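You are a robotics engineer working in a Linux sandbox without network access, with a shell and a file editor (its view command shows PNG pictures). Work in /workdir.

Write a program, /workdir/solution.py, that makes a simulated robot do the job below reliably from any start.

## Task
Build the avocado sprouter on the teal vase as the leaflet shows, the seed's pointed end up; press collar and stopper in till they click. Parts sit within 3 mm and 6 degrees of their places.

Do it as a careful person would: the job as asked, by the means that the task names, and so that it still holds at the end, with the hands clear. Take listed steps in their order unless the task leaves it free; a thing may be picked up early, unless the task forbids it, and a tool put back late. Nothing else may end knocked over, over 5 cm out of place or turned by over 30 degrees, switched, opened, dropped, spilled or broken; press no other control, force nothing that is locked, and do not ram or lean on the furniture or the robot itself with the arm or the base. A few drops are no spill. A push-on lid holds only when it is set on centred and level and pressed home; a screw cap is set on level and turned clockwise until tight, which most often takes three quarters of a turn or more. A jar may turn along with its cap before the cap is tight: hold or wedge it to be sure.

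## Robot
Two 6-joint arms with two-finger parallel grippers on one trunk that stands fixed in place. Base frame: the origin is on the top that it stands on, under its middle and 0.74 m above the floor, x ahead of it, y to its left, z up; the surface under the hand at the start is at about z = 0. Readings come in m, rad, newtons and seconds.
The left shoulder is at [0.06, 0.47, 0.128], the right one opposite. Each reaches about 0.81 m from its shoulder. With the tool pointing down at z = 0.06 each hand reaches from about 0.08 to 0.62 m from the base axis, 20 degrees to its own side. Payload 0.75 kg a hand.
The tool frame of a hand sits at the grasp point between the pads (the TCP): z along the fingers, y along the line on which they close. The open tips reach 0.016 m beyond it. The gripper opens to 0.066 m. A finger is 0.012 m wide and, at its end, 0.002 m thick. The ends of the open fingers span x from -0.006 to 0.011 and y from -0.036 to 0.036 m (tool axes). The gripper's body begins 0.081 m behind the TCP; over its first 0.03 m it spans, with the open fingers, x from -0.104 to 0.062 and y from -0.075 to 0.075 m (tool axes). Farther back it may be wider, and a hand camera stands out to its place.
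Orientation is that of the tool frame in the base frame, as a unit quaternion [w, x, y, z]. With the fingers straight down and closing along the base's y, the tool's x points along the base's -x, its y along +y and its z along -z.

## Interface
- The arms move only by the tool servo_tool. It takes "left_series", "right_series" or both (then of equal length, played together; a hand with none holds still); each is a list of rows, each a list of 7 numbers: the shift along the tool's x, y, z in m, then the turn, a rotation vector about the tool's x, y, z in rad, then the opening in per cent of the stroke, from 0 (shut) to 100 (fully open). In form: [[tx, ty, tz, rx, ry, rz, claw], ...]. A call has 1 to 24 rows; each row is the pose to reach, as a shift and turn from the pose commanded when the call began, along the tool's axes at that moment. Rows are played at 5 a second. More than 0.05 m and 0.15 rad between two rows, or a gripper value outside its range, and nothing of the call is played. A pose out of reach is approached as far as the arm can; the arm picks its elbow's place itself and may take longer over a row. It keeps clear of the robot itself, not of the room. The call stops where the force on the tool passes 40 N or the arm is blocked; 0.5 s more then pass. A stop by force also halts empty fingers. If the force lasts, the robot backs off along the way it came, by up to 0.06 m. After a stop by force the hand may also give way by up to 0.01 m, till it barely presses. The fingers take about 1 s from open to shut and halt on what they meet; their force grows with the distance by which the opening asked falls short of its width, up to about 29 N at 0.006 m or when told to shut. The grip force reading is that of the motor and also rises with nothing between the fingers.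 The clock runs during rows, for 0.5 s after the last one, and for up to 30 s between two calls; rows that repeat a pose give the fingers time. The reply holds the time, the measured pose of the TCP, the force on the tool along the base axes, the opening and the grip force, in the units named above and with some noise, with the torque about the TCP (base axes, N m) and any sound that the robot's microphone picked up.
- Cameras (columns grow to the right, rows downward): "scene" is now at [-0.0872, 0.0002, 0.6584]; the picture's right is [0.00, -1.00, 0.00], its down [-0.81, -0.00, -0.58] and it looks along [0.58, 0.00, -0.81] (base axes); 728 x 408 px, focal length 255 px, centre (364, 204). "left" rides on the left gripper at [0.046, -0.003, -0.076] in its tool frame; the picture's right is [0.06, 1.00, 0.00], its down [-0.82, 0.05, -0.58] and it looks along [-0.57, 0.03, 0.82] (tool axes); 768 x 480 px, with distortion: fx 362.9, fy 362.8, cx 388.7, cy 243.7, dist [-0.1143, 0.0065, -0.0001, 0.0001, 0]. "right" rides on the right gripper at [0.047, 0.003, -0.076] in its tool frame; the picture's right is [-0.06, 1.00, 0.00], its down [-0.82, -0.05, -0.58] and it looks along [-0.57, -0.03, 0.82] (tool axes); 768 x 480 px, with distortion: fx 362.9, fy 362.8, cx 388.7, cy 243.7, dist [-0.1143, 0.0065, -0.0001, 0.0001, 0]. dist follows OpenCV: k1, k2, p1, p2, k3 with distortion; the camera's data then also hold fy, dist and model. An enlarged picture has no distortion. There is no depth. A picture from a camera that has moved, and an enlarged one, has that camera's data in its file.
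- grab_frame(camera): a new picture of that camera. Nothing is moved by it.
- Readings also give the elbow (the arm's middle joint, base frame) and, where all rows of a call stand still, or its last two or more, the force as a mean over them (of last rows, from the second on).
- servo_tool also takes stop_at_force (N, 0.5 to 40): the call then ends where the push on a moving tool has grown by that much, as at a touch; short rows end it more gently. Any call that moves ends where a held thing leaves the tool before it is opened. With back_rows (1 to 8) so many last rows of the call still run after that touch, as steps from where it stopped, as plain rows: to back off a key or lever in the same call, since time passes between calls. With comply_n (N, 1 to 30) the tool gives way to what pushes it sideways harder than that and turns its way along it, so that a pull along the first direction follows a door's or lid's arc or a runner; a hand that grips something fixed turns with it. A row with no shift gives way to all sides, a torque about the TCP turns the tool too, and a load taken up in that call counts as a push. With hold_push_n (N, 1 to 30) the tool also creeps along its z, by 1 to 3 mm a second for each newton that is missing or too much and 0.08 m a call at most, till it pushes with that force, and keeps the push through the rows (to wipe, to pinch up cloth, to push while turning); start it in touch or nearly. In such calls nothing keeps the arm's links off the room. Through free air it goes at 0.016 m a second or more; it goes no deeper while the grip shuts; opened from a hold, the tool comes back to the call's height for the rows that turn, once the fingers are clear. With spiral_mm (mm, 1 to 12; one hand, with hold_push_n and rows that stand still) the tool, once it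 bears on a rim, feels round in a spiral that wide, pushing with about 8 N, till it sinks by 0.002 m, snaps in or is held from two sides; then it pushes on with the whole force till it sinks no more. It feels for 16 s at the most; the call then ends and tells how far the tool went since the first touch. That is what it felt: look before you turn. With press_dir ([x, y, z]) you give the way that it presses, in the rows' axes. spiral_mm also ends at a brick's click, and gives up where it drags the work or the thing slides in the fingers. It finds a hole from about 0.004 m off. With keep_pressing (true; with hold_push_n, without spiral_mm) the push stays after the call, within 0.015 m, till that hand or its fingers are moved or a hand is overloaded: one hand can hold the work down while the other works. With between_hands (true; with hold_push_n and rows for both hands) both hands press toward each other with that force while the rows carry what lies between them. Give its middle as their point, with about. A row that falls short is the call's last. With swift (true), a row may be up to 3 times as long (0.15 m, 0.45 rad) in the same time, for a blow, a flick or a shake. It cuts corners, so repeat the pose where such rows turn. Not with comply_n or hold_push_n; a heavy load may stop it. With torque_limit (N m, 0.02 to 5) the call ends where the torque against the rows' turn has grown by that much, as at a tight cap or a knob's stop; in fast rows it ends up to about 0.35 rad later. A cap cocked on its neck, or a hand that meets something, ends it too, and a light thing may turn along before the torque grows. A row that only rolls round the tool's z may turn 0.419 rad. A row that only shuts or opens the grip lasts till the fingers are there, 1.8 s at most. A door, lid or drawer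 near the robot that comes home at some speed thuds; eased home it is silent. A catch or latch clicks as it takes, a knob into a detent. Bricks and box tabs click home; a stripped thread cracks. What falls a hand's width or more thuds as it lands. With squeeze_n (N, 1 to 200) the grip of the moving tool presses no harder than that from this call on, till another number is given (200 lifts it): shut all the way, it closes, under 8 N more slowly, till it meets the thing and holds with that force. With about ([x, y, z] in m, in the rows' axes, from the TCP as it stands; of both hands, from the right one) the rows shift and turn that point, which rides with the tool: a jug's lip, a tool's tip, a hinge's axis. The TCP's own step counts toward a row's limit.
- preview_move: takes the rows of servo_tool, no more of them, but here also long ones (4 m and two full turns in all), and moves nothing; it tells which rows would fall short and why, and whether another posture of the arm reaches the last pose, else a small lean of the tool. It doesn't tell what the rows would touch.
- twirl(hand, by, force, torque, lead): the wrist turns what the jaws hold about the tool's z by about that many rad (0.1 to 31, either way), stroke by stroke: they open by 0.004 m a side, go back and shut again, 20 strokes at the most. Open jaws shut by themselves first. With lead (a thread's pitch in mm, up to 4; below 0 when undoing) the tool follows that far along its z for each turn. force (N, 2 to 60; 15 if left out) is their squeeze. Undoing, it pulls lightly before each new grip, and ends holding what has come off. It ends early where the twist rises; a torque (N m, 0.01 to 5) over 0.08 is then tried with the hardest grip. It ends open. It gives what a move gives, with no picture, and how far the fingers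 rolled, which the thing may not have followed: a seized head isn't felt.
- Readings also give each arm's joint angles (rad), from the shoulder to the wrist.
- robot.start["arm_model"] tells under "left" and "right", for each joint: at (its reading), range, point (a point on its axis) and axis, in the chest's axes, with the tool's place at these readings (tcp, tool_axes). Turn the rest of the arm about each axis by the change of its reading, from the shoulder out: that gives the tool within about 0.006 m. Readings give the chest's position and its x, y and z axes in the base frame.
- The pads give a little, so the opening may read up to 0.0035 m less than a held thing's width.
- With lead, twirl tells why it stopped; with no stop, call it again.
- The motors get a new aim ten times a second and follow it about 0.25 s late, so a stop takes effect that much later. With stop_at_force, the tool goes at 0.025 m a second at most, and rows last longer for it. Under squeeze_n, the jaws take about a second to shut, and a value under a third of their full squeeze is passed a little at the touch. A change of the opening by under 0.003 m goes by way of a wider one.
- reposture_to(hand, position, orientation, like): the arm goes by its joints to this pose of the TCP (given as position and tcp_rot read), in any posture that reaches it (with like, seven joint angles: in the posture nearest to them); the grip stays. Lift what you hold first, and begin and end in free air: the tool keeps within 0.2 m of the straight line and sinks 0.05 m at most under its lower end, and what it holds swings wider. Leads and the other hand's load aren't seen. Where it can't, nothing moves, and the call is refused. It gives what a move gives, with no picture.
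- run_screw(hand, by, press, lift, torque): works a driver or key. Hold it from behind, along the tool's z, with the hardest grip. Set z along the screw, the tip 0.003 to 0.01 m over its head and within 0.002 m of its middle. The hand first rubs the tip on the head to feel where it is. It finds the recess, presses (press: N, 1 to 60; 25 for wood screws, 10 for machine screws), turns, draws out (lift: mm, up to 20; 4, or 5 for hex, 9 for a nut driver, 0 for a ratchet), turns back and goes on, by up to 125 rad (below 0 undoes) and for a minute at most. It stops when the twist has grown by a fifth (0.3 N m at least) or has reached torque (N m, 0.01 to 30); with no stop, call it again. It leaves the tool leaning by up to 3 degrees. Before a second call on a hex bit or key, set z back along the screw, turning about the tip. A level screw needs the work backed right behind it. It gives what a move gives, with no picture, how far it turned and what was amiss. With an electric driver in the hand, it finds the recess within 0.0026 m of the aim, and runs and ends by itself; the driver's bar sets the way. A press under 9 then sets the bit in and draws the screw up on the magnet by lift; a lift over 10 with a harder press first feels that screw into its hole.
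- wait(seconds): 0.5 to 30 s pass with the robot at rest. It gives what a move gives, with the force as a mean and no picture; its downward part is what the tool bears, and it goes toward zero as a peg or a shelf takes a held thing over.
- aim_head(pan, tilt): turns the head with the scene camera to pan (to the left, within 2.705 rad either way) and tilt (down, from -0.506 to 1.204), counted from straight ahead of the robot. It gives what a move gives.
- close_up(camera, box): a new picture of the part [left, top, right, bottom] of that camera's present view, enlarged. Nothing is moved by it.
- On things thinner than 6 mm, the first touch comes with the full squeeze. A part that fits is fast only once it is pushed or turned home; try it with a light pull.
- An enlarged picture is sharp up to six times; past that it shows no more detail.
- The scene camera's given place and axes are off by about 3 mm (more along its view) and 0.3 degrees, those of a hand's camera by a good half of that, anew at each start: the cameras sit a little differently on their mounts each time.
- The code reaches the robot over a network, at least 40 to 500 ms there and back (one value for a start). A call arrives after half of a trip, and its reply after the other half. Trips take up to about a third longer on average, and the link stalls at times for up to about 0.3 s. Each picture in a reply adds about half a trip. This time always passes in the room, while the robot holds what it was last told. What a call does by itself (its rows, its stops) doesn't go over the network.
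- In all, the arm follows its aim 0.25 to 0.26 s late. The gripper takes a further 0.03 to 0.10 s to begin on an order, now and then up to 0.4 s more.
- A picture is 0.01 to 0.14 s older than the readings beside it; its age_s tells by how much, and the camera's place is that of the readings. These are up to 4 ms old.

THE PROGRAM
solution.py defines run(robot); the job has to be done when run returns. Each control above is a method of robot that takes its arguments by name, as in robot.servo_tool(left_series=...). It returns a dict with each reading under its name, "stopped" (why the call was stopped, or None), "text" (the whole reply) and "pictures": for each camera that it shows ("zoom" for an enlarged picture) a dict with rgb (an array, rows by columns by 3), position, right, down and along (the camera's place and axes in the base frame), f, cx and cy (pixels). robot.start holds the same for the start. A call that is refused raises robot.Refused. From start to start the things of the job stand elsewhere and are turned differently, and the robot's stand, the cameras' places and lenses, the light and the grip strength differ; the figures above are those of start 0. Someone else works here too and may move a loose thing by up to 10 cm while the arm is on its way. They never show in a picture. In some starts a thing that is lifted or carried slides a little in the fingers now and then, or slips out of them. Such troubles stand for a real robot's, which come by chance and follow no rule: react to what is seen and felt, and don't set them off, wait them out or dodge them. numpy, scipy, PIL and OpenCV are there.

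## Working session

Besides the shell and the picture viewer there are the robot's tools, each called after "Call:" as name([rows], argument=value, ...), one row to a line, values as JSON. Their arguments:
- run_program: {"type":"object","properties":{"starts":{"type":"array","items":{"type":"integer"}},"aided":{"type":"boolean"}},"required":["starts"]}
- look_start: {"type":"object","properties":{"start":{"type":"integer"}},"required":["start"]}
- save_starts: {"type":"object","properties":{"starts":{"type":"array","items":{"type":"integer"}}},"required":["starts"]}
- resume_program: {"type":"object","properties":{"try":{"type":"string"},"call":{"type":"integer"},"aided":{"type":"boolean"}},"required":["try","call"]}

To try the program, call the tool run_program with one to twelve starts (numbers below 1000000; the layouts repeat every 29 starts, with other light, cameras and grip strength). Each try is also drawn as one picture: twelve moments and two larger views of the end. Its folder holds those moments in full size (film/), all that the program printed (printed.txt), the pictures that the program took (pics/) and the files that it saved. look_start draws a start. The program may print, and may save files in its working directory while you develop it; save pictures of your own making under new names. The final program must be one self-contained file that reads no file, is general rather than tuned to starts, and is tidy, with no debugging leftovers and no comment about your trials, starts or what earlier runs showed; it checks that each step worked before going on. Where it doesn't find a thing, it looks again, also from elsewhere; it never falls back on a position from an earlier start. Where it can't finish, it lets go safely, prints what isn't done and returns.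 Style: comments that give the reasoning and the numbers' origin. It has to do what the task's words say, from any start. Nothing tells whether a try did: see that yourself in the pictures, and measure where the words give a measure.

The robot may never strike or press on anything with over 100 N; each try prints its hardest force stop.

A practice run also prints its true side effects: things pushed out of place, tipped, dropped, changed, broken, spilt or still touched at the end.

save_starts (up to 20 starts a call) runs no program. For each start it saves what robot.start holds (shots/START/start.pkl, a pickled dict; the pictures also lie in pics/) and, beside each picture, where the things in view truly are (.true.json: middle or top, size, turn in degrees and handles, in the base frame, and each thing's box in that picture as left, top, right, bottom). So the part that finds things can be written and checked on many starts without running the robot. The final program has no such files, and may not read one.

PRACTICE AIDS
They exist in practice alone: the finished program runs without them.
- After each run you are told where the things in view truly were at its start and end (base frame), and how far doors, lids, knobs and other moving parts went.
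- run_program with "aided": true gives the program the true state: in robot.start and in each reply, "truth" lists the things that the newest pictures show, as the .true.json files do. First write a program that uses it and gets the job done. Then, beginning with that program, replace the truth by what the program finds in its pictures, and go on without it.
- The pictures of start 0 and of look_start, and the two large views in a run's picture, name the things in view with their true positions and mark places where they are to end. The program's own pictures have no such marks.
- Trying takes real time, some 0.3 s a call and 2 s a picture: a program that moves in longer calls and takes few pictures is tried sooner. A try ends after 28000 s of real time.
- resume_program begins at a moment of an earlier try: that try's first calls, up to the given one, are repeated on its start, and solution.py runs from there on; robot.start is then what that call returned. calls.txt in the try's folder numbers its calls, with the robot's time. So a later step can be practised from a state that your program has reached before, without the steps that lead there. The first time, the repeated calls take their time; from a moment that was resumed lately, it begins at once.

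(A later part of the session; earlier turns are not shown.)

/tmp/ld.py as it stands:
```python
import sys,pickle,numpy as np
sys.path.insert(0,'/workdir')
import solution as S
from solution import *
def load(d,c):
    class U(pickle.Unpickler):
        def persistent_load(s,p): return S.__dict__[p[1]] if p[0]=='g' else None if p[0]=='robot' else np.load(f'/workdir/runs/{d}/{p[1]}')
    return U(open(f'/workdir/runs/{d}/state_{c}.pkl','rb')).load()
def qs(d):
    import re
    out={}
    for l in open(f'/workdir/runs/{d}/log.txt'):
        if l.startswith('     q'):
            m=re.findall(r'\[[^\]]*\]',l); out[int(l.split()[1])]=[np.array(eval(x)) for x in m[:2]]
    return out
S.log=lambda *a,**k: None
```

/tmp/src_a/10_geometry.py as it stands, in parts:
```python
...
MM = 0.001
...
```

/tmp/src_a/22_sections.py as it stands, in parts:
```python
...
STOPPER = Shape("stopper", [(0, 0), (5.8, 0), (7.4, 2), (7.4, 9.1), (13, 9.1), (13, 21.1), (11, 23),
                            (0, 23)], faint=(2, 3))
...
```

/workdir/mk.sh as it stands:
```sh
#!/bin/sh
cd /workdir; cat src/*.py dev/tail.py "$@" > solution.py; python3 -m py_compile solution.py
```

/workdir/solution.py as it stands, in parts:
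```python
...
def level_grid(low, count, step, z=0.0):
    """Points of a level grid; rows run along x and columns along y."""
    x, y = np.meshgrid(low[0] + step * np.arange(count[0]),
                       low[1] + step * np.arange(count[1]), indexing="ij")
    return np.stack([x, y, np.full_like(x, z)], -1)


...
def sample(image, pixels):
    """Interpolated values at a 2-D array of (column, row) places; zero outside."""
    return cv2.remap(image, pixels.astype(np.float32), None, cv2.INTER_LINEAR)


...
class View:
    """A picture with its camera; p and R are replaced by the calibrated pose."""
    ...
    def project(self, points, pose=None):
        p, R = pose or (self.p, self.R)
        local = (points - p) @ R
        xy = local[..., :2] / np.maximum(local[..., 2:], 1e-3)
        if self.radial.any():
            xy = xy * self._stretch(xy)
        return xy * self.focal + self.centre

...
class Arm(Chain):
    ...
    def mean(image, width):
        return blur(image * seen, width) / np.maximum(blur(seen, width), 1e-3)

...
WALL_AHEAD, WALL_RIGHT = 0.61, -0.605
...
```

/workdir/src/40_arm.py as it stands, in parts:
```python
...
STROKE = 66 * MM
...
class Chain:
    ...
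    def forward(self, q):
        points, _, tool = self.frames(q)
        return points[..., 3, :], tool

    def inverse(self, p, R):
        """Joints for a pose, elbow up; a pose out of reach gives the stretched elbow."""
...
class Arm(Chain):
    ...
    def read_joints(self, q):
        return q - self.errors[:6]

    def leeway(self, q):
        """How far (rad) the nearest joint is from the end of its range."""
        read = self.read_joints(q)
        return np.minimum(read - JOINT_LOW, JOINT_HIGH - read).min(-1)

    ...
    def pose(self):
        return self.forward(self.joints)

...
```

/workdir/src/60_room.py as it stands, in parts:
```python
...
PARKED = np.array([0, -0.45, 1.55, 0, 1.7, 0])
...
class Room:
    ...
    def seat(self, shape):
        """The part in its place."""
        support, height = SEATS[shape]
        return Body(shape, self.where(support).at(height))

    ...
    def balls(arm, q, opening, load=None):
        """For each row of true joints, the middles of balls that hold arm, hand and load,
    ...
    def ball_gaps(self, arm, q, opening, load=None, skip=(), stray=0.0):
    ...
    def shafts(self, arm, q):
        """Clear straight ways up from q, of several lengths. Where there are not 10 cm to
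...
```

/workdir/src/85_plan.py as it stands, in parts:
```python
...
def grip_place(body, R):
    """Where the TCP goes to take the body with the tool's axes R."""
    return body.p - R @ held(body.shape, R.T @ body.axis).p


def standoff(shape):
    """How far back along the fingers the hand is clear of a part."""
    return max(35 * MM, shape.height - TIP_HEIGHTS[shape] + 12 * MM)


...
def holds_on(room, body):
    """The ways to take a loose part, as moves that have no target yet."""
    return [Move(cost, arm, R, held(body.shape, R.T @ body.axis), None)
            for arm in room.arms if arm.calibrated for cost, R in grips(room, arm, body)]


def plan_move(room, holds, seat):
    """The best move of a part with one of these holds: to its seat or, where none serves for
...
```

```bash
cd /workdir; cat src/20_shapes.py src/30_fit.py src/50_calib.py; ls runs/064_start234 | head -50; grep -v '^     q' runs/064_start234/log.txt | sed -n '/seed/,$p' | grep -n -i 'setback\|route\|seed ' | head -60
```

```text
# ------------------------------------------------------------------ the parts

class Shape:
    """A turned part. Its half section is a closed run of strokes of (radius, height) in mm,
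    from the foot up the outside; a stroke is smooth, and strokes meet in visible creases."""

    def __init__(self, name, strokes, faint=(), glass=False):
        self.name, self.glass = name, glass
        strokes = [np.array(stroke, float).reshape(-1, 2) * MM for stroke in strokes]
        self.section = np.concatenate(strokes)
        self.radius, self.height = self.section.max(0)
        # Stacked drums (radius, low, high) that hold the part, for keeping clear of it.
        outside = self.section[:np.argmax(self.section[:, 1]) + 1]
        levels = np.linspace(0, self.height, 2 + int(self.height / 0.025))
        self.drums = [(np.interp(np.linspace(low, high, 9), *outside.T[::-1]).max(), low, high)
                      for low, high in zip(levels, levels[1:])]
        ends = [stroke[:1] for stroke in strokes[1:] + strokes[:1]]
        self.flanks = [self._flank(np.concatenate(pair)) for pair in zip(strokes, ends)]
        # Inner walls have an outline only in glass.
        self.flanks = [flank for flank in self.flanks if glass or flank[1][:, 0].max() > 0]
        self.creases = [stroke[0] for i, stroke in enumerate(strokes)
                        if stroke[0, 0] > 0 and i not in faint]

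    def _flank(self, corners):
        """Points and outward normals along one stroke."""
        sides = np.diff(corners, axis=0)
        run = np.r_[0, np.cumsum(length(sides))]
        count = max(1, int(run[-1] / (self.radius / 14)))
        at = (np.arange(count) + 0.5) * run[-1] / count
        normals = unit(sides[:, ::-1] * [1, -1])
        middles = (run[1:] + run[:-1]) / 2
        return (np.stack([np.interp(at, run, c) for c in corners.T], -1),
                unit(np.stack([np.interp(at, middles, c) for c in normals.T], -1)))

    def edges(self, eye):
        """Points on the creases and the outline seen from eye, and the way across each edge."""
        ring = heading(np.linspace(0, 2 * np.pi, 72, endpoint=False))
        reach, ahead = np.hypot(*eye[:2]) + 1e-9, bearing(eye)
        points, across = [], []
        for radius, height in self.creases:
            points.append(ring * radius + UP * height)
            across.append(unit(np.cross(np.cross(UP, ring), eye - points[-1])))
        for place, normal in self.flanks:
            # The outline is where the surface turns away from the eye. It is sought round
            # the axis where it runs lengthwise, and along the section where it runs round.
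            level = (normal * place).sum(1) - normal[:, 1] * eye[2]
            cosine = level / (reach * normal[:, 0] + 1e-12)
            rows = np.flatnonzero(np.abs(cosine) < 1)
            found = [(place[rows], normal[rows], heading(ahead + side * np.arccos(cosine[rows])))
                     for side in (-1, 1)]
            facing = np.outer(normal[:, 0], ring @ eye) - level[:, None]
            rows, columns = np.nonzero(facing[1:] * facing[:-1] < 0)
            share = facing[rows, columns] / (facing[rows, columns] - facing[rows + 1, columns])
            found.append((place[rows] + share[:, None] * (place[rows + 1] - place[rows]),
                          unit(normal[rows] + normal[rows + 1]), ring[columns]))
            for at, out, way in found:
                points.append(way * at[:, :1] + UP * at[:, 1:])
                across.append(way * out[:, :1] + UP * out[:, 1:])
        return np.concatenate(points), np.concatenate(across)

    def hides(self, points, eye):
        """Whether the wall lies between each point and the eye (ray against cone, side by side)."""
        if self.glass:
            return np.zeros(len(points), bool)
        way = unit(eye - points)
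        r0, z0 = self.section.T
        dr, dz = (np.roll(self.section, -1, 0) - self.section).T
        dz = np.where(np.abs(dz) < 1e-6, 1e-6, dz)
        start, growth = r0 + (points[:, 2:] - z0) * dr / dz, way[:, 2:] * dr / dz
        a = (way[:, :2] ** 2).sum(1, keepdims=True) - growth ** 2
        b = (way[:, :2] * points[:, :2]).sum(1, keepdims=True) - start * growth
        c = (points[:, :2] ** 2).sum(1, keepdims=True) - start ** 2
        square = b * b - a * c
        hidden = np.zeros(len(points), bool)
        for side in (-1, 1):
            far = (-b + side * np.sqrt(np.abs(square))) / (a + 1e-12)
            share = (points[:, 2:] + far * way[:, 2:] - z0) / dz
            # Grazing hits are the outline itself, not something in front of it.
            steep = square > (0.2 * (r0 + share * dr)) ** 2 * (1 + (dr / dz) ** 2)
            hidden |= (steep & (far > 0.3 * MM) & (share >= 0) & (share <= 1)).any(1)
        return hidden


class Body:
    """A part with the middle of its foot at p and its axis pointing to its top."""

    def __init__(self, shape, p, axis=UP, score=0.0):
        self.shape, self.p, self.axis = shape, np.array(p, float), unit(np.array(axis, float))
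        self.score = float(score)  # the share of its edges that the pictures confirmed

    def at(self, height):
        return self.p + self.axis * height

    @property
    def middle(self):
        return self.at(self.shape.height / 2)

    def carried(self, p, R):
        """The body, given in the frame (p, R), in the frame outside."""
        return Body(self.shape, p + R @ self.p, R @ self.axis, self.score)

    def within(self, p, R):
        """The body in the frame (p, R)."""
        return self.carried(-R.T @ p, R.T)

    def surface(self):
        ring = heading(np.arange(24) * np.pi / 12) @ swing(UP, self.axis).T
        section = self.shape.section[:, None]
        return (self.p + section[..., :1] * ring + section[..., 1:] * self.axis).reshape(-1, 3)

    def hides(self, points, eye):
        R = swing(UP, self.axis)
        return self.shape.hides((points - self.p) @ R, (eye - self.p) @ R)

    def facing(self, eye):
        """The edges that the body itself does not hide from the eye."""
        R = swing(UP, self.axis)
        points, across = self.shape.edges((eye - self.p) @ R)
        keep = ~self.shape.hides(points, (eye - self.p) @ R)
        return self.p + points[keep] @ R.T, across[keep] @ R.T

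    def edges(self, view, others=()):
        """The edges that this view can show."""
        points, across = self.facing(view.p)
        keep = view.shows(points)
        for body in others:
            keep[keep] = ~body.hides(points[keep], view.p)
        return points[keep], across[keep]

    def share_seen(self, view, others=()):
        return len(self.edges(view, others)[0]) / max(len(self.facing(view.p)[0]), 1)


# ------------------------------------------------------------------ fitting parts to pictures

FOUND = 0.45  # a part's score is 0.6 to 1 where it is, and under 0.3 on the bare table
FINEST = 0.3 * MM  # about how true the parts' sections are


def score_of(body):
    return body.score


def edge_pixels(view, points, across):
    """Where edge points show, and the way that their edges run in the picture."""
    pixels = view.project(points)
    ahead = view.project(points + 1e-4 * np.cross(across, unit(view.p - points)))
    return pixels, unit(ahead - pixels)


def slide(bodies, view, reach, others=(), plane=LEVEL):
    """Each body moved in a plane, by up to reach, to where most of its edges meet one that
    runs the same way. This is good to a millimetre or two, which is near enough for fit."""
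    shrink = min(1.0, 1.3 / (view.scale(bodies[0].middle) * MM))
    small, usable = (cv2.resize(image, None, fx=shrink, fy=shrink, interpolation=cv2.INTER_AREA)
                     for image in (view.log, view.open))
    down, right = np.gradient(blur(small, 0.6), axis=(0, 1))
    # Squared as complex numbers, slopes are the same whichever side of the edge is brighter.
    ways = ((down - 1j * right) ** 2).sum(2) * (cv2.erode(usable, disc(2)) > 0.99)
    # An edge counts by how it stands out from the slopes beside it, so a soft shadow's hardly does.
    steep = np.abs(ways)
    ways *= np.clip(steep / (blur(steep, 1.5) + 1e-9) - 0.8, 0, 1) / (steep + 0.04 ** 2)
    field = blur(np.dstack([ways.real, ways.imag]).astype(np.float32), 1.3)
    count = 2 * int(reach / (1.3 * MM)) + 1
    shifts = level_grid([-reach, -reach], (count, count), 2 * reach / (count - 1))
    shifts = shifts.reshape(-1, 3)[:, :2] @ plane
    moved = []
    for body in bodies:
        points, across = (part[::2] for part in body.edges(view, others))
        if len(points) > 8:
            along = (edge_pixels(view, points, across)[1] @ [1, 1j]) ** 2
            found = sample(field, (view.project(points + shifts[:, None]) + 0.5) * shrink - 0.5)
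            match = (found[..., 0] @ along.real + found[..., 1] @ along.imag) / len(points)
            body = Body(body.shape, body.p + shifts[np.argmax(match)], body.axis, match.max())
        moved.append(body)
    return moved


def edge_offsets(view, points, across, reach):
    """How far (m) across each edge point the picture's nearest good edge lies, and its weight."""
    pixels, along = edge_pixels(view, points, across)
    normal = along[:, ::-1] * [1, -1]
    gain = ((view.project(points + 1e-4 * across) - pixels) * normal).sum(1) / 1e-4
    spread = np.maximum(reach * np.abs(gain), 0.8)
    half = int(np.clip(2.2 * np.median(spread), 14, 45)) + 5
    steps = np.arange(-half, half + 1)
    line = pixels[:, None] + steps[:, None] * normal[:, None]
    run = int(np.clip(np.median(np.abs(gain)) * MM, 2, 4))  # about a millimetre either way
    colour = np.mean([sample(view.log, line + k * along[:, None]) for k in range(-run, run + 1)], 0)
    # The wider slope is taken off, so that soft shadows and wood grain count for little.
    kernel = np.array([[0.15, 0.2, -0.35, -0.55, 0, 0.55, 0.35, -0.2, -0.15]], np.float32)
    strength = length(cv2.filter2D(colour, -1, kernel))
    usable = cv2.erode(sample(view.open, line), np.ones((1, 9), np.uint8)) > 0.99
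    before, here, after = strength[:, 3:-5], strength[:, 4:-4], strength[:, 5:-3]
    # The kernel rings beside a strong edge; only the strongest answer within 4 px is a peak.
    highest = cv2.dilate(strength, np.ones((1, 9), np.uint8))[:, 4:-4]
    peak = (here >= before) & (here > after) & (here > 0.55 * highest) & usable[:, 4:-4]
    noise = np.percentile(here, 30) + 0.002
    clear = here ** 4 / (here ** 4 + (3.5 * noise) ** 4)
    worth = peak * clear * np.exp(-0.5 * (steps[4:-4] / spread[:, None]) ** 2)
    best = np.arange(len(points)), np.argmax(worth * here ** 0.3, 1)
    bend = np.minimum(before[best] + after[best] - 2 * here[best], -1e-6)
    offset = steps[4:-4][best[1]] + np.clip((before[best] - after[best]) / (2 * bend), -1, 1)
    return offset / gain, peak[best] * clear[best]


def edge_width(window, scale):
    """How far (m) an edge may miss and still count; never much under a pixel."""
    return max(window / 2, 0.7 / scale)


def fit(guess, views, shift, lean, reach=2.5 * MM, others=()):
    """Pull a body onto its edges in the views. shift (m) and lean (rad) tell how far the
    guess may be off along and about the base axes; as matrices, along their columns."""
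    slack = np.zeros((6, 6))
    for block, given in ((slice(0, 3), shift), (slice(3, 6), lean)):
        slack[block, block] = given if np.ndim(given) == 2 else np.eye(3) * given
    body, state = Body(guess.shape, guess.p, guess.axis), np.zeros(6)
    for window in np.geomspace(reach, FINEST, 6):
        rows, misses, weights, widths = [], [], [], []
        for view in views:
            points, across = body.edges(view, others)
            if len(points) < 8:
                continue
            miss, weight = edge_offsets(view, points, across, window)
            rows.append(np.c_[across, np.cross(points - body.middle, across)] @ slack)
            misses.append(miss)
            weights.append(weight)
            widths.append(np.full(len(miss), edge_width(window, view.scale(body.middle))))
        if not rows:
            return body
        rows, misses, weights, widths = map(np.concatenate, (rows, misses, weights, widths))
        step = np.zeros(6)
        for _ in range(5):
            trust = weights / (1 + ((misses - rows @ step) / widths) ** 2)
            # Neighbouring points err together, so about nine of them count as one.
            weighted = rows.T * trust / (3 * widths) ** 2
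            step = np.linalg.solve(weighted @ rows + np.eye(6), weighted @ misses - state)
        state += step
        change = slack @ state
        axis = turn(change[3:]) @ guess.axis
        score = np.mean(weights * (np.abs(misses - rows @ step) < 1.6 * widths))
        body = Body(guess.shape, guess.middle + change[:3] - axis * guess.shape.height / 2,
                    axis, score)
    return body


def refit(guess, views, shift, lean, tips, others=(), plane=LEVEL):
    """Like fit, but the part may also have slid in a plane and tipped by one of the rotation
    vectors tips. That is believed only where it fits clearly better."""
    found = fit(guess, views, shift, lean, others=others)
    tipped = [Body(guess.shape, guess.middle - axis * guess.shape.height / 2, axis)
              for axis in turn(tips) @ guess.axis]
    tipped = sorted(slide(tipped, views[0], 12 * MM, others, plane), key=score_of)[-3:]
    rival = max((fit(body, views, 2.5 * shift, 2.5 * lean, others=others) for body in tipped),
                key=score_of)
    log("      refit", round(found.score, 2), round(rival.score, 2))  # DEBUG
    return rival if rival.score > found.score + 0.07 else found


def vouched(body, view, others):
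    """The body with a stricter score, for telling whether it is there at all. An edge that
    another thing explains proves nothing, and a few edges alone would fit almost anything."""
    points, across = body.edges(view, others)
    scale = view.scale(body.middle)
    for other in others:
        rest = [thing for thing in others if thing is not other]
        theirs = view.project(other.edges(view, rest)[0])
        own = (length(view.project(points)[:, None] - theirs) > 1.5 * MM * scale).all(1)
        points, across = points[own], across[own]
    if len(points) < 8:
        return Body(body.shape, body.p, body.axis)
    miss, weight = edge_offsets(view, points, across, FINEST)
    hits = weight @ (np.abs(miss) < 1.6 * edge_width(FINEST, scale))
    return Body(body.shape, body.p, body.axis,
                hits / max(len(points), 0.5 * len(body.facing(view.p)[0])))


# ------------------------------------------------------------------ calibration on the wood grain

MAP_LOW, MAP_COUNT = np.array([-0.1, -0.64]), (760, 1180)  # the table, in cells of 1 mm
SCENE_DOUBT = np.repeat([3 * MM, 0.3 * DEG], 3)  # the scene camera's, from the data sheet

Record = namedtuple("Record", "arm read rays places firm whiten")


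def tints(view):
    """Red over green and green over blue as logarithms, which shade leaves alone, and where
    the picture is bright enough to tell them."""
    colour = blur(view.rgb.astype(np.float32), 1.0) + 2
    return np.log(colour[..., :2] / colour[..., 1:]), (colour.max(2) > 42) & (view.open > 0)


def wood_tint(view, places):
    """The tint that this camera gives the table; colours are judged against it."""
    tint, bright = tints(view)
    values = sample(np.dstack([tint, bright]).astype(np.float32), view.project(places[None]))[0]
    values = values[values[:, 2] > 0.99, :2]
    return np.median(values, 0) if len(values) > 50 else None


def on_map(image, places):
    return sample(image, (places[..., 1::-1] - np.float32(MAP_LOW[::-1])) / MM)


def grain(view, wood, cells, pose=None):
    """The wood's grain as seen at the cells of a millimetre grid, and where it is seen."""
    pixels = view.project(cells, pose)
    seen = (sample(wood, pixels) > 0.99).astype(np.float32)

    def mean(image, width):
        return blur(image * seen, width) / np.maximum(blur(seen, width), 1e-3)

    # The grain's lines lie some 8 mm apart; shadows are broader and noise is finer.
    shade = sample(view.log.mean(2), pixels)
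    lines = mean(shade, 1.2) - mean(shade, 5)
    return lines * seen / np.sqrt(mean(lines ** 2, 15) + 0.005 ** 2), seen


def bare_wood(view):
    tint, bright = tints(view)
    wood = bright & (np.abs(tint - view.wood) < [0.14, 0.3]).all(2)
    return cv2.erode(wood.astype(np.float32), np.ones((7, 7), np.uint8))


class Calibration:
    """The hands truly stand degrees off their readings. Matching the table's grain in hand
    pictures against the scene camera's map of it gives all cameras' and joints' errors."""

    def __init__(self, arms):
        self.arms = arms
        self.scene_errors = np.zeros(6)
        self.records = []
        self.wood = {}  # by camera
        self.eye = self.lines = self.seen = self.bare = None

    def chart(self, plan, bare):
        """Make the map, from a picture that has not been corrected yet."""
        keep("chart", plan, bare)  # DEBUG
        self.eye = plan.p
        self.lines, self.seen = grain(plan, bare_wood(plan) * bare, plan.cells)
        self.bare = plan.cells[::8, ::8][self.seen[::8, ::8] > 0]

    def correct(self, view):
        """Give a picture of the scene camera its calibrated pose."""
        view.p, view.R = view.p + self.scene_errors[:3], turn(self.scene_errors[3:]) @ view.R
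        view.wood = self.wood.get("scene")
        return view

    def _true_places(self, places, errors):
        """Where places on the map truly lie."""
        errors = errors[..., None, :]
        return on_plane(self.eye + errors[..., :3], apply(turn(errors[..., 3:]), places - self.eye))

    def drift(self, place):
        """How far the table's true place lies from this place on the map."""
        place = place[None] * [1, 1, 0]
        return (self._true_places(place, self.scene_errors) - place)[0]

    @staticmethod
    def _patch(pose):
        """A grid on the table below a hand camera."""
        p, R = pose
        half = min(0.24, 1.4 * p[2])
        return level_grid(p[:2] + R[:2, 2] * p[2] - half, [int(2 * half / MM)] * 2, MM)

    def _search(self, view, wood, pivot, doubt):
        """The likeliest pose of a camera that is off about its TCP by doubt times 4 degrees and
        8 mm. One line of grain is much like the next, so thousands of random poses each climb
        to a better match of their own, and the worse ones drop out round by round."""
        cells = self._patch((view.p, view.R))
        lines = grain(view, wood, cells)[0] * on_map(self.seen, cells)
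        chance = np.random.default_rng(len(self.records))
        picks = chance.permutation(np.flatnonzero(np.abs(lines) > 0.8))[:400]
        if len(picks) < 400:
            return view.p, view.R
        rays, signs = cells.reshape(-1, 3)[picks] - view.p, np.sign(lines.ravel()[picks])
        focus = view.p + rays.mean(0)  # turns about this point keep the middle of a match

        def poses(changes):
            R = turn(changes[:, 3:])
            return focus + changes[:, :3] + R @ (view.p - focus), R

        def likeness(changes, count):
            scores = []
            for batch in np.array_split(changes.reshape(-1, 6), 1 + changes.size // 12000):
                p, R = map(np.float32, poses(batch))
                places = on_plane(p[:, None], np.float32(rays[:count]) @ np.swapaxes(R, 1, 2))
                scores.append(on_map(self.lines, places) @ signs[:count])
            return np.concatenate(scores).reshape(changes.shape[:-1])

        changes = chance.normal(size=(100000, 6)) * np.repeat([8 * MM, 4 * DEG], 3)
        changes *= doubt * np.linspace(0, 1.5, len(changes))[:, None] ** 0.25
        changes[:, :3] += np.cross(changes[:, 3:], focus - pivot) - self.drift(focus)
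        changes = changes[np.argsort(-likeness(changes, 120))[:3000]]
        strides = np.outer(np.linspace(0, 1, 8), np.repeat([1.8 * MM, 0.6 * DEG], 3))
        while len(changes) > 1:
            brood = changes[:, None] + chance.normal(size=(len(changes), 8, 6)) * strides
            scores = likeness(brood, 400)
            better = np.argsort(-scores.max(1))[:int(0.6 * len(changes))]
            changes = brood[better, scores[better].argmax(1)]
        p, R = poses(changes)
        return p[0], R[0] @ view.R

    def _align(self, view, wood, pose):
        """Slide the picture onto the map. Gives how alike they then are and, for each tile of
        the table, a ray of the camera, its place on the map and how firmly the grain fixes it."""
        p, R = pose
        for soften in (2.5, 1.2, 0.6):
            cells = self._patch((p, R))
            lines, seen = grain(view, wood, cells, (p, R))
            mine, theirs = (np.dstack([image, *np.gradient(image, MM)])
                            for image in (blur(lines, soften), blur(self.lines, soften)))
            theirs = np.dstack([theirs, self.seen])
            use = cv2.erode(seen, np.ones((5, 5), np.uint8))[::3, ::3] > 0
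            if use.sum() < 600:
                return 0.0, None
            mine, rays = mine[::3, ::3][use], (cells[::3, ::3][use] - p) @ R
            for _ in range(8):
                way = rays @ R.T
                places = on_plane(p, way)
                there = on_map(theirs, places[None])[0]
                miss = mine[:, 0] - there[:, 0]
                weight = (there[:, 3] > 0.99) / (1 + (miss / 0.7) ** 2)
                rows = []
                for slope in (mine[:, 1:3], there[:, 1:3]):
                    slope = np.c_[slope, -(slope * way[:, :2]).sum(1) / way[:, 2]]
                    rows.append(np.c_[slope, np.cross(places - p, slope)])
                # Slopes that the two pictures do not share are noise. Left in, they would
                # brake the slide along the grain, where the true slopes are slight.
                shared, odd = (rows[0] + rows[1]) / 2, (rows[0] - rows[1]) / 2
                firm, noise = (shared.T * weight) @ shared, (odd.T * weight) @ odd
                most = np.abs(np.linalg.eigvals(np.linalg.solve(firm + np.eye(6), noise))).max()
                step = np.linalg.solve(firm - noise * 0.85 / max(most, 0.85) + np.eye(6),
                                       shared.T @ (weight * miss))
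                p, R = p + step[:3], turn(step[3:]) @ R
                if p[2] < 0.02 or length(p - pose[0]) > 0.06:
                    return 0.0, None
        if np.count_nonzero(weight) < 600:
            return 0.0, None
        tiles = np.unique(np.floor(places[:, :2] / (len(cells) * MM / 8)), axis=0,
                          return_inverse=True)[1].ravel()
        ties = []
        for tile in np.flatnonzero(np.bincount(tiles, weight > 0) > 40):
            at = (tiles == tile) & (weight > 0)
            if np.corrcoef(mine[at, 0], there[at, 0])[0, 1] < 0.7:
                continue
            firm = (mine[at, 1:3].T * weight[at]) @ there[at, 1:3]
            values, ways = np.linalg.eigh((firm + firm.T) / 2)
            values = np.maximum(values, 0.01 * abs(values[1]))
            pull = (mine[at, 1:3] + there[at, 1:3]).T @ (weight * miss)[at] / 2
            place = places[at].mean(0)
            doubt = np.sqrt(4 / values + (0.15 * MM) ** 2)
            ties.append(((place - p) @ R, place + np.r_[ways @ (pull @ ways / values), 0],
                         (ways / doubt).T))
        if len(ties) < 6:
            return 0.0, None
        alike = np.corrcoef(mine[weight > 0, 0], there[weight > 0, 0])[0, 1]
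        return alike, [np.array(column) for column in zip(*ties)]

    def learnt(self, arm):
        return sum(record.arm is arm for record in self.records)

    def learn(self, arm, view):
        """Add a hand picture to the calibration, if its grain is recognised."""
        keep("learn", arm.side, view, arm.mount, arm.remount)  # DEBUG
        if self.wood.get(arm.side) is None:
            self.wood[arm.side] = wood_tint(view, self.bare)
        view.wood = self.wood[arm.side]
        if view.wood is None:
            return
        wood = bare_wood(view)
        # Three pictures tie an arm down to a few millimetres.
        doubt = 1.0 if self.learnt(arm) < 3 else 0.3
        alike, ties = self._align(view, wood, self._search(view, wood, arm.pose[0], doubt))
        log("learn", arm.side, round(alike, 2), len(ties[0]) if ties else 0, end=" ")  # DEBUG
        if alike < 0.7:  # a true match gives about 0.9
            log()  # DEBUG
            return
        rays, places, firm = ties
        # The joint model leaves about 0.3 mm and 0.05 degrees of each pose unexplained.
        nudges = np.diag([0.3 * MM] * 3 + [0.05 * DEG] * 3)[:, None]
        way = rays @ view.R.T
        loose = apply(firm, (on_plane(view.p + nudges[..., :3], apply(turn(nudges[..., 3:]), way))
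                             - on_plane(view.p, way))[..., :2]).reshape(6, -1)
        values, ways = np.linalg.eigh(np.eye(loose.shape[1]) + loose.T @ loose)
        self.records.append(Record(arm, view.read, rays, places, firm,
                                   ways / np.sqrt(values) @ ways.T))
        # A match that is a whole line off leaves ten times the gaps that a true one does.
        while self.records and max(gaps := self._solve()) > 1.5:
            log("DROP", np.round(gaps, 1), end=" ")  # DEBUG
            del self.records[np.argmax(gaps)]
        p0, R0 = arm.camera(view.read)  # DEBUG
        log("moved", np.round((p0 - view.p) / MM, 1), np.round(turn_vector(R0 @ view.R.T) / DEG, 2), "rms", np.round(gaps[-1], 2), np.round(max(gaps), 2))  # DEBUG

    def _misses(self, errors):
        """Per record and row of errors, the weighted gaps between its rays and their places."""
        own = dict(zip(self.arms, np.split(errors[:, 6:], 2, 1)))
        for arm, read, rays, places, firm, whiten in self.records:
            p, R = arm.camera(read, own[arm])
            gap = on_plane(p[:, None], rays @ np.swapaxes(R, 1, 2)) \
                - self._true_places(places, errors[:, :6])
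            yield apply(firm, gap[..., :2]).reshape(len(errors), -1) @ whiten

    def _solve(self):
        """Fit all errors to all records; gives the mean gap that is left in each."""
        doubt = np.r_[SCENE_DOUBT, ARM_DOUBT, ARM_DOUBT]
        state = np.concatenate([self.scene_errors] + [arm.errors for arm in self.arms]) / doubt
        probes = np.r_[np.zeros((1, len(state))), np.eye(len(state)) * 1e-3]
        for _ in range(8):
            parts = list(self._misses((state + probes) * doubt))
            misses = np.concatenate(parts, 1)
            slopes = (misses[1:] - misses[0]) / 1e-3
            weighted = slopes / np.sqrt(1 + misses[0] ** 2)
            step = np.linalg.solve(weighted @ slopes.T + np.eye(len(state)),
                                   -weighted @ misses[0] - state)
            state += step
            if np.abs(step).max() < 0.005:
                break
        self.scene_errors, *own = np.split(state * doubt, [6, 6 + len(ARM_DOUBT)])
        for arm, errors in zip(self.arms, own):
            arm.adopt(errors)
        return [np.sqrt(np.mean(part[0] ** 2)) for part in parts]
big_139842378910384.npy
big_139842378910864.npy
big_139842378911440.npy
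big_139842378913552.npy
big_139842378913936.npy
big_139842378916144.npy
big_139842378916528.npy
big_139842378918160.npy
big_139842378918928.npy
big_139842378920272.npy
big_139842379060624.npy
big_139842723240944.npy
calls.txt
dbg_013_find.jpg
dbg_013_find.pkl
dbg_014_find.jpg
dbg_014_find.pkl
dbg_015_find.jpg
dbg_015_find.pkl
dbg_016_find.jpg
dbg_016_find.pkl
dbg_017_find.jpg
dbg_017_find.pkl
dbg_018_find.jpg
dbg_018_find.pkl
dbg_064_standoff.jpg
dbg_064_standoff.pkl
dbg_072_load.jpg
dbg_072_load.pkl
dbg_075_load.jpg
dbg_075_load.pkl
dbg_075_seat.jpg
dbg_075_seat.pkl
dbg_081_load.jpg
dbg_081_load.pkl
dbg_081_seat.jpg
dbg_081_seat.pkl
dbg_091_seat.jpg
dbg_091_seat.pkl
dbg_091_set.jpg
dbg_091_set.pkl
dbg_094_seat.jpg
dbg_094_seat.pkl
dbg_114_standoff.jpg
dbg_114_standoff.pkl
dbg_121_load.jpg
dbg_121_load.pkl
dbg_124_load.jpg
dbg_124_load.pkl
dbg_124_seat.jpg
1:  spot seed 0.81
2:    seed [0.89, 0.62, 0.96, 0.78, 0.95]
3:  found seed [ 0.87 -0.48 -0.06] | mine [ 420.8 -293.8   17.2] 93.2
11:  route left 0.1 0.025 1 3 1
13:  route left 0.1 0.025 1 3 1
15:  route left 0.1 0.025 1 3 1
17:  route left 0.1 0.025 1 3 1
19:  route left 0.1 0.025 1 3 3
21:  route left 0.1 0.025 3 3 1
23:  route right 0.1 0.025 1 3 1
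25:  route right 0.1 0.025 1 3 1
27:  route right 0.1 0.025 1 3 1
29:  route right 0.1 0.025 1 3 1
31:  route right 0.1 0.025 1 3 3
33:  route right 0.1 0.025 3 3 3
37:  confirm seed zoom_on 1.0
42:  route right 0.1 0.025 1 3 19
46:  confirm seed zoom_on 0.88
59:  route right 0.1 0.025 1 3 3
86:  route right 0.1 0.025 1 3 1
97:  route right 0.1 0.025 1 3 3
100:  confirm seed zoom_on 1.0
105:  route left 0.1 0.025 1 3 10
107:  confirm seed zoom_on 1.0
119:  route left 0.1 0.025 14 3 3
146:  route left 0.1 0.025 1 3 1
148:  confirm seed zoom_on 1.0
152:[140] seed right 4.13 pitch -41 [ 0.16 -0.04  0.  ]
153:  route right 0.1 0.025 1 3 6
155:  confirm seed zoom_on 0.23
157:  confirm seed look_at 0.03
159:[147] Setback: the seed is no longer where it was
160:[147] Setback: no clear way for the right arm
161:[147] Setback: no clear way for the right arm
162:[147] Setback: no clear way for the right arm
163:[147] Setback: no clear way for the right arm
164:[147] Setback: no clear way for the right arm
165:[147] Setback: no clear way for the right arm
166:[147] Setback: no clear way for the right arm
167:[147] Setback: no clear way for the right arm
168:[147] Setback: no clear way for the right arm
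169:[147] Setback: no clear way for the right arm
170:[147] Setback: no clear way for the right arm
```

```bash
cd /workdir; ./mk.sh; ls runs/064_start234/state_* runs/064_start245/state_* ; cat > /tmp/t234.py <<'E'
exec(open('/tmp/ld.py').read())
def worst(room,arm,q,stray=0):
    g=room.ball_gaps(arm,q,max(arm.opening,arm.width),arm.load,(),stray); pts,r=room.balls(arm,q,max(arm.opening,arm.width),arm.load); k=np.argmin(g); p,R=arm.forward(q)
    return f'gap {g[k]/MM:.1f} ball {k}/{len(g)} at {np.round(pts[k]/MM)} tool {np.round(R.T@(pts[k]-p)/MM)} r {r[k]/MM:.0f} leeway {arm.leeway(q):.2f}'
job=load('064_start234',138); room=job.room; arm=job.arms[1]
Q=qs('064_start234'); print(sorted(Q)[-8:])
for c in sorted(Q)[-6:]:
    for i,a in enumerate(job.arms): a.read=Q[c][i][[0,1,3,4,5,6]]*a.signs
    print(c,np.round(arm.read,2),np.round(arm.pose[0]/MM),worst(room,arm,arm.joints))
print([len(s) for s in room.shafts(arm,arm.joints)]); print(worst(room,arm,room.shafts(arm,arm.joints)[-1][-1])); print(worst(room,arm,PARKED))
print(room.leaflet)
E
python3 /tmp/t234.py; tail -8 runs/064_start234/calls.txt | cut -c1-200
```

```text
runs/064_start234/state_101.pkl
runs/064_start234/state_128.pkl
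runs/064_start234/state_138.pkl
runs/064_start234/state_54.pkl
runs/064_start234/state_81.pkl
runs/064_start234/state_91.pkl
runs/064_start245/state_111.pkl
runs/064_start245/state_121.pkl
runs/064_start245/state_132.pkl
runs/064_start245/state_160.pkl
runs/064_start245/state_175.pkl
runs/064_start245/state_210.pkl
runs/064_start245/state_237.pkl
runs/064_start245/state_251.pkl
runs/064_start245/state_283.pkl
runs/064_start245/state_310.pkl
runs/064_start245/state_322.pkl
runs/064_start245/state_332.pkl
runs/064_start245/state_366.pkl
runs/064_start245/state_391.pkl
runs/064_start245/state_403.pkl
runs/064_start245/state_54.pkl
runs/064_start245/state_85.pkl
[134, 135, 136, 137, 139, 141, 143, 146]
136 [-0.03 -0.48  1.58  0.04  1.67 -0.02] [ 313. -472.  369.] gap 45.9 ball 68/102 at [ 301. -536.  461.] tool [-20. -62. -92.] r 23 leeway 0.41
137 [-0.03 -0.48  1.58  0.04  1.67 -0.02] [ 313. -472.  369.] gap 45.9 ball 68/102 at [ 301. -536.  461.] tool [-20. -62. -92.] r 23 leeway 0.41
139 [-0.03 -0.48  1.58  0.04  1.67 -0.02] [ 313. -472.  369.] gap 45.9 ball 68/102 at [ 301. -536.  461.] tool [-20. -62. -92.] r 23 leeway 0.41
141 [0.1  0.57 1.37 0.6  1.71 0.46] [ 454. -324.   97.] gap -1.8 ball 84/102 at [ 573. -402.  130.] tool [ -80.   -0. -122.] r 39 leeway 0.37
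143 [0.1  0.57 1.37 0.6  1.71 0.46] [ 455. -323.   97.] gap -2.2 ball 84/102 at [ 573. -402.  131.] tool [ -80.   -0. -122.] r 39 leeway 0.37
146 [0.1  0.57 1.37 0.6  1.71 0.46] [ 455. -323.   97.] gap -2.2 ball 84/102 at [ 573. -402.  131.] tool [ -80.   -0. -122.] r 39 leeway 0.37
[1, 3, 6, 10, 14, 16]
gap -2.2 ball 84/102 at [ 573. -402.  281.] tool [ -80.    0. -122.] r 39 leeway 0.00
gap 50.7 ball 68/102 at [ 307. -531.  464.] tool [-20. -62. -92.] r 23 leeway 0.41
(array([0.41011562, 0.03387517, 0.        ]), array([[ 0.99904822,  0.04361939,  0.        ],
       [-0.04361939,  0.99904822,  0.        ],
       [ 0.        ,  0.        ,  1.        ]]))
140 276.1 s close_up
141 290.8 s servo_tool
142 291.1 s close_up
143 292.4 s wait
144 292.7 s grab_frame
145 293.1 s close_up
146 294.7 s wait
147 294.9 s close_up
```

```bash
cd /workdir; cat wall_t.py; cat > /tmp/t245.py <<'E'
exec(open('/tmp/ld.py').read())
def worst(room,arm,q,stray=0):
    g=room.ball_gaps(arm,q,max(arm.opening,arm.width),arm.load,(),stray); pts,r=room.balls(arm,q,max(arm.opening,arm.width),arm.load); k=np.argmin(g); p,R=arm.forward(q)
    return f'gap {g[k]/MM:.1f} ball {k}/{len(g)} at {np.round(pts[k]/MM)} tool {np.round(R.T@(pts[k]-p)/MM)} r {r[k]/MM:.0f} leeway {arm.leeway(q):.2f}'
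job=load('064_start245',322); room=job.room; arm=job.arms[1]
for a in job.arms: a.read=a.read_joints(PARKED); a.opening=STROKE
body=room.bodies[STOPPER]
mv=plan_move(room,holds_on(room,body),room.seat(STOPPER)); arm=mv.arm; R=mv.R
q=arm.inverse(grip_place(body,R)-R[:,2]*standoff(STOPPER),R)
print(arm.side,mv.cost,worst(room,arm,q)); print([len(s) for s in room.shafts(arm,q)]); 
for s in room.shafts(arm,q): print(np.round(arm.forward(s[-1])[0]/MM),worst(room,arm,s[-1]))
E
python3 /tmp/t245.py; grep -v '^     q' runs/064_start245/log.txt | grep -i 'setback\|^\[' | head -30
```

```text
import glob,json,numpy as np,cv2
from solution import *
tiles=[]
for d in sorted(glob.glob('runs/05[67]_*')+glob.glob('runs/054_start15[5-9]')+glob.glob('runs/054_start161')):
    f=[p for p in sorted(glob.glob(d+'/pics/*scene.png')) if '000_' not in p]
    if not f: continue
    im=cv2.imread(f[0]); j=json.load(open(f[0][:-3]+'json')); j['rgb']=im[...,::-1]
    v=View(j)
    cells=level_grid([0.15,-0.72],(300,100),2*MM)
    t=sample(im,v.project(cells))[::-1,::-1].copy()
    t=np.uint8(np.clip(t*110./t.mean(),0,255))
    c=int(99-(WALL_RIGHT+0.72)/0.002); r=int(299-(WALL_AHEAD-0.15)/0.002)
    t[::6,c]=(0,0,255); t[r,::6]=(0,0,255)
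    cv2.putText(t,d[-3:],(2,290),0,.5,(0,255,255)); tiles.append(t)
tiles+= [0*tiles[0]]*(-len(tiles)%15)
cv2.imwrite('/tmp/wall.png',np.vstack([np.hstack(tiles[i:i+15]) for i in range(0,len(tiles),15)]))
right 3.5290032746853752 gap 26.2 ball 83/102 at [-23. -81. 155.] tool [ 51.   0. -84.] r 20 leeway 0.60
[1, 3, 6, 10, 14, 19, 26]
[-36. -94.  59.] gap 26.2 ball 83/102 at [-23. -81. 155.] tool [ 51.   0. -84.] r 20 leeway 0.60
[-36. -94.  79.] gap 26.4 ball 78/102 at [-92. -62. 170.] tool [ 16. -62. -92.] r 23 leeway 0.60
[-36. -94. 109.] gap 22.5 ball 78/102 at [-92. -62. 200.] tool [ 16. -62. -92.] r 23 leeway 0.60
[-36. -94. 149.] gap 17.8 ball 78/102 at [-92. -62. 240.] tool [ 16. -62. -92.] r 23 leeway 0.60
[-36. -94. 189.] gap 13.6 ball 78/102 at [-92. -62. 280.] tool [ 16. -62. -92.] r 23 leeway 0.60
[-36. -94. 239.] gap 9.3 ball 78/102 at [-92. -62. 330.] tool [ 16. -62. -92.] r 23 leeway 0.60
[-36. -94. 309.] gap 5.3 ball 78/102 at [-92. -62. 400.] tool [ 16. -62. -92.] r 23 leeway 0.42
[55] collar right 2.06 pitch 10 [0.22 0.02 0.  ]
[88] collar left 0.63 pitch 9 [0.164 0.161 0.104]
[121] press
[130]    heard snap stopped None
[134] cradle left 0.72 pitch 10 [0.167 0.164 0.118]
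[177] seed right 2.06 pitch 10 [0.14 0.02 0.  ]
[213] seed left 0.63 pitch 9 [0.167 0.162 0.123]
[253] dome right 1.89 pitch -5 [0.14 0.02 0.  ]
[286] dome left 0.34 pitch 9 [0.167 0.162 0.126]
[324] stopper right 3.53 pitch -21 [ 0.1  -0.04  0.  ]
[324] Setback: no clear way for the right arm
[333] stopper right 3.84 pitch -27 [0.14 0.   0.  ]
[369] stopper left 0.69 pitch 10 [0.165 0.162 0.199]
[399]    heard snap stopped None
```

```bash
cd /workdir; cat dev/tail.py; cat dev/re.py; ls runs/064_start254 | grep -v dbg_ | grep -v big_; grep -v '^     q' runs/064_start254/log.txt | grep -i 'setback\|^\[\|route' | head -70
```

```text
import pickle, time
CALLS=[0]; TRUTH={}; QUIET=[False]; SPY=[None]
TN={'vase':'sprouting vase','collar':'cork collar','cradle':'seed cradle','seed':'avocado seed','dome':'glass dome','stopper':'vent stopper'}
np.set_printoptions(suppress=True,linewidth=200)
def log(*a,**k):
    with open('log.txt','a') as f: print(*a,file=f,**k)
def note(*a):
    print(f'[{CALLS[0]}]',*a); log(f'[{CALLS[0]}]',*a)
def pack(v):
    if not isinstance(v,View): return v
    d={k:x for k,x in v.__dict__.items() if k not in('log','cells')}
    d['rgb']=np.uint8(v.rgb) if v.rgb.dtype==np.uint8 else np.float16(v.rgb); d['open']=np.uint8(v.open); return d
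def keep(*a):
    with open('keep.pkl','ab') as f: pickle.dump([pack(x) for x in a],f)
class Spy:
    def __init__(self,r): SPY[0]=self; self.r=r; self.start=r.start; self.Refused=r.Refused; keep('start',{k:v for k,v in r.start.items()})
    def __getattr__(self,n):
        def f(**k):
            CALLS[0]+=1; out=getattr(self.r,n)(**k)
            if out.get('pictures'): TRUTH.clear()
            for t in out.get('truth',[]) or []: TRUTH[t['name']]=t
            if out.get('heard') or out.get('stopped'): note('   heard',out.get('heard'),'stopped',out.get('stopped'))
            if 'short' in out.get('text',''): note([l for l in out['text'].split('\n') if 'short' in l])
            for l in out.get('text','').split('\n'):
                if not l.startswith(('clock','left_','right_','chest','head','taken','hardest','stops so','stopped in','heard')) and 'joints allow' not in l and 'of its own' not in l and 'short' not in l: note('   TEXT',l)
            if 'right_elbow' in out: log('     q',CALLS[0],out['left_joint angles'],out['right_joint angles'],out['right_elbow'])
            return out
        return f
def truth(b):
    t=TRUTH.get(TN[b.shape.name]); me=f"mine {np.round(b.middle/MM,1)} {angle_between(b.axis,UP)/DEG:.1f}"
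    return '| '+me if t is None else f"| true {t['centre']} tilt {t['tilt']} "+me
def show(v,bodies,tag):
    im=(255*(v.rgb[...,::-1]/255.)**.7).astype(np.uint8).copy()
    im[cv2.Canny(np.uint8(v.open*255),50,100)>0]=(255,0,255)
    for b in bodies:
        for u in v.project(b.edges(v)[0]): cv2.circle(im,tuple(int(x) for x in u*16),18,(0,255,0),-1,cv2.LINE_AA,4)
    cv2.imwrite(f'dbg_{CALLS[0]:03d}_{tag}.jpg',im)
    room=SPY[0].job.room; B=lambda b:('pile' if isinstance(b.shape,Pile) else b.shape.name,b.p,b.axis,b.score)
    d=pack(v); d['rgb']=cv2.imencode('.png',d['rgb'])[1]; d['open']=cv2.imencode('.png',d['open'])[1]
    pickle.dump((d,[B(b) for b in bodies],[B(b) for b in room.bodies.values()],len(room.built),dict(TRUTH)),open(f'dbg_{CALLS[0]:03d}_{tag}.pkl','wb'))
import os
def snapshot(job):
    G={id(v):k for k,v in Job.__init__.__globals__.items() if isinstance(v,Shape) or isinstance(v,type) and v.__module__==Job.__module__}
    class P(pickle.Pickler):
        def persistent_id(s,o):
            if id(o) in G: return ('g',G[id(o)])
            if isinstance(o,Spy): return ('robot',0)
            if isinstance(o,np.ndarray) and o.size>200000:
                n=f'big_{id(o)}.npy'
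                if not os.path.exists(n): np.save(n,o)
                return ('f',n)
    with open(f'state_{CALLS[0]}.pkl','wb') as f: P(f).dump(job)
def restore(robot):
    d,c=open('/workdir/dev/resume.txt').read().split(); CALLS[0]=int(c)
    class U(pickle.Unpickler):
        def persistent_load(s,p): return Job.__init__.__globals__[p[1]] if p[0]=='g' else robot if p[0]=='robot' else np.load(f'/workdir/runs/{d}/{p[1]}')
    job=U(open(f'/workdir/runs/{d}/state_{c}.pkl','rb')).load()
    for a in job.arms: a.play([a.aim])
    return job

def run(robot):
    robot=Spy(robot); job=restore(robot); robot.job=job
    job.wind_up(job.build())
calls.txt
film
film.png
keep.pkl
log.txt
pics
printed.txt
solution.py
state_103.pkl
state_127.pkl
state_156.pkl
state_173.pkl
state_202.pkl
state_221.pkl
state_278.pkl
state_310.pkl
state_343.pkl
state_356.pkl
state_388.pkl
state_420.pkl
state_452.pkl
state_484.pkl
state_516.pkl
state_52.pkl
state_548.pkl
state_579.pkl
state_610.pkl
state_640.pkl
state_671.pkl
state_702.pkl
state_78.pkl
state_93.pkl
  route left 0.1 0.025 1 3 1
  route left 0.1 0.025 1 3 1
  route left 0.1 0.025 1 3 1
  route left 0.1 0.025 1 3 1
  route left 0.1 0.025 1 3 3
  route left 0.1 0.025 3 3 1
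  route right 0.1 0.025 1 3 1
  route right 0.1 0.025 1 3 1
  route right 0.1 0.025 1 3 1
  route right 0.1 0.025 1 3 1
  route right 0.1 0.025 1 3 3
  route right 0.1 0.025 3 3 1
[53] collar right 0.9 pitch 18 [0.297 0.068 0.104]
  route right 0.1 0.025 1 3 3
  route right 0.1 0.025 10 3 1
[93] press
  route right 0.1 0.025 1 3 1
[102]    heard snap stopped None
  route right 0.1 0.025 1 3 1
[106] cradle left 0.72 pitch 18 [0.297 0.067 0.118]
  route left 0.1 0.025 1 3 10
[115] Setback: the cradle is no longer where it was
  route left 0.1 0.025 10 3 1
[128] cradle left 0.71 pitch 10 [0.295 0.067 0.117]
  route left 0.1 0.025 1 3 10
  route left 0.1 0.025 14 3 3
  route left 0.1 0.025 1 3 1
[175] seed right 1.05 pitch 25 [0.298 0.069 0.123]
  route right 0.1 0.025 1 3 3
  route right 0.1 0.025 1 3 3
  route right 0.1 0.025 3 3 1
[224] dome right 1.64 pitch 25 [0.296 0.068 0.125]
  route right 0.1 0.025 1 3 14
  route right 0.1 0.025 26 3 3
[242]    heard None stopped stopped in row 9 (right hand): the held thing left the tool; the commanded pose is now the measured one
[242] Setback: the right arm was stopped: stopped in row 9 (right hand): the held thing left the tool; the commanded pose is now the measured one
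  route right 0.1 0.025 1 3 1
  route right 0.1 0.025 6 3 1
  route right 0.1 0.025 1 3 1
  route right 0.1 0.025 1 3 1
  route right 0.1 0.025 1 3 1
  route right 0.1 0.025 1 3 1
  route left 0.1 0.025 1 3 1
  route left 0.1 0.025 1 3 1
  route left 0.1 0.025 1 3 1
  route left 0.1 0.025 1 3 1
  route left 0.1 0.025 1 3 1
[279] dome right 2.83 pitch -48 [0.1  0.14 0.  ]
  route right 0.1 0.025 1 3 1
  route right 0.1 0.025 10 3 19
  route right 0.1 0.025 14 3 1
[313] dome left 0.4 pitch 9 [0.294 0.067 0.126]
  route left 0.1 0.025 1 3 3
  route left 0.1 0.025 19 3 3
  route left 0.1 0.025 1 3 1
[358] Setback: the stopper was not found
  route right 0.1 0.025 6 3 1
  route right 0.1 0.025 1 3 1
  route right 0.1 0.025 1 3 1
  route right 0.1 0.025 1 3 1
  route right 0.1 0.025 1 3 1
  route left 0.1 0.025 1 3 1
  route left 0.1 0.025 1 3 6
  route left 0.1 0.025 1 3 1
  route left 0.1 0.025 1 3 1
[389] Setback: the stopper was not found
  route right 0.1 0.025 6 3 10
  route right 0.1 0.025 1 3 1
  route right 0.1 0.025 1 3 1
  route right 0.1 0.025 1 3 1
```

```bash
cd /workdir; cat > /tmp/far.py <<'E'
import glob,json,numpy as np,cv2,sys
sys.path.insert(0,'/workdir')
from solution import *
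tiles={}
for d in sorted(glob.glob('runs/05[4-9]_*')+glob.glob('runs/06*')):
    f=[p for p in sorted(glob.glob(d+'/pics/*scene.png')) if '000_' not in p]
    if not f: continue
    im=cv2.imread(f[0]); j=json.load(open(f[0][:-3]+'json')); j['rgb']=im[...,::-1]
    v=View(j)
    cells=level_grid([0.3,-0.8],(130,320),5*MM)
    t=sample(im,v.project(cells))[::-1,::-1].copy()
    t=np.uint8(np.clip(t*110./t.mean(),0,255))
    c=int(319-(WALL_RIGHT+0.8)/0.005); r=int(129-(WALL_AHEAD-0.3)/0.005)
    t[::6,c]=(0,0,255); t[r,::6]=(0,0,255); t[r-20,::12]=(0,255,0)
    s=int(d.split('start')[1])
    cv2.putText(t,f'{s} L{s%29}',(2,125),0,.5,(0,255,255)); tiles[s%29]=t
tiles=[tiles[k] for k in sorted(tiles)]
tiles+= [0*tiles[0]]*(-len(tiles)%5)
cv2.imwrite('/tmp/wall.png',np.vstack([np.hstack(tiles[i:i+5]) for i in range(0,len(tiles),5)]))
E
python3 /tmp/far.py
```

```text
(no output)
```

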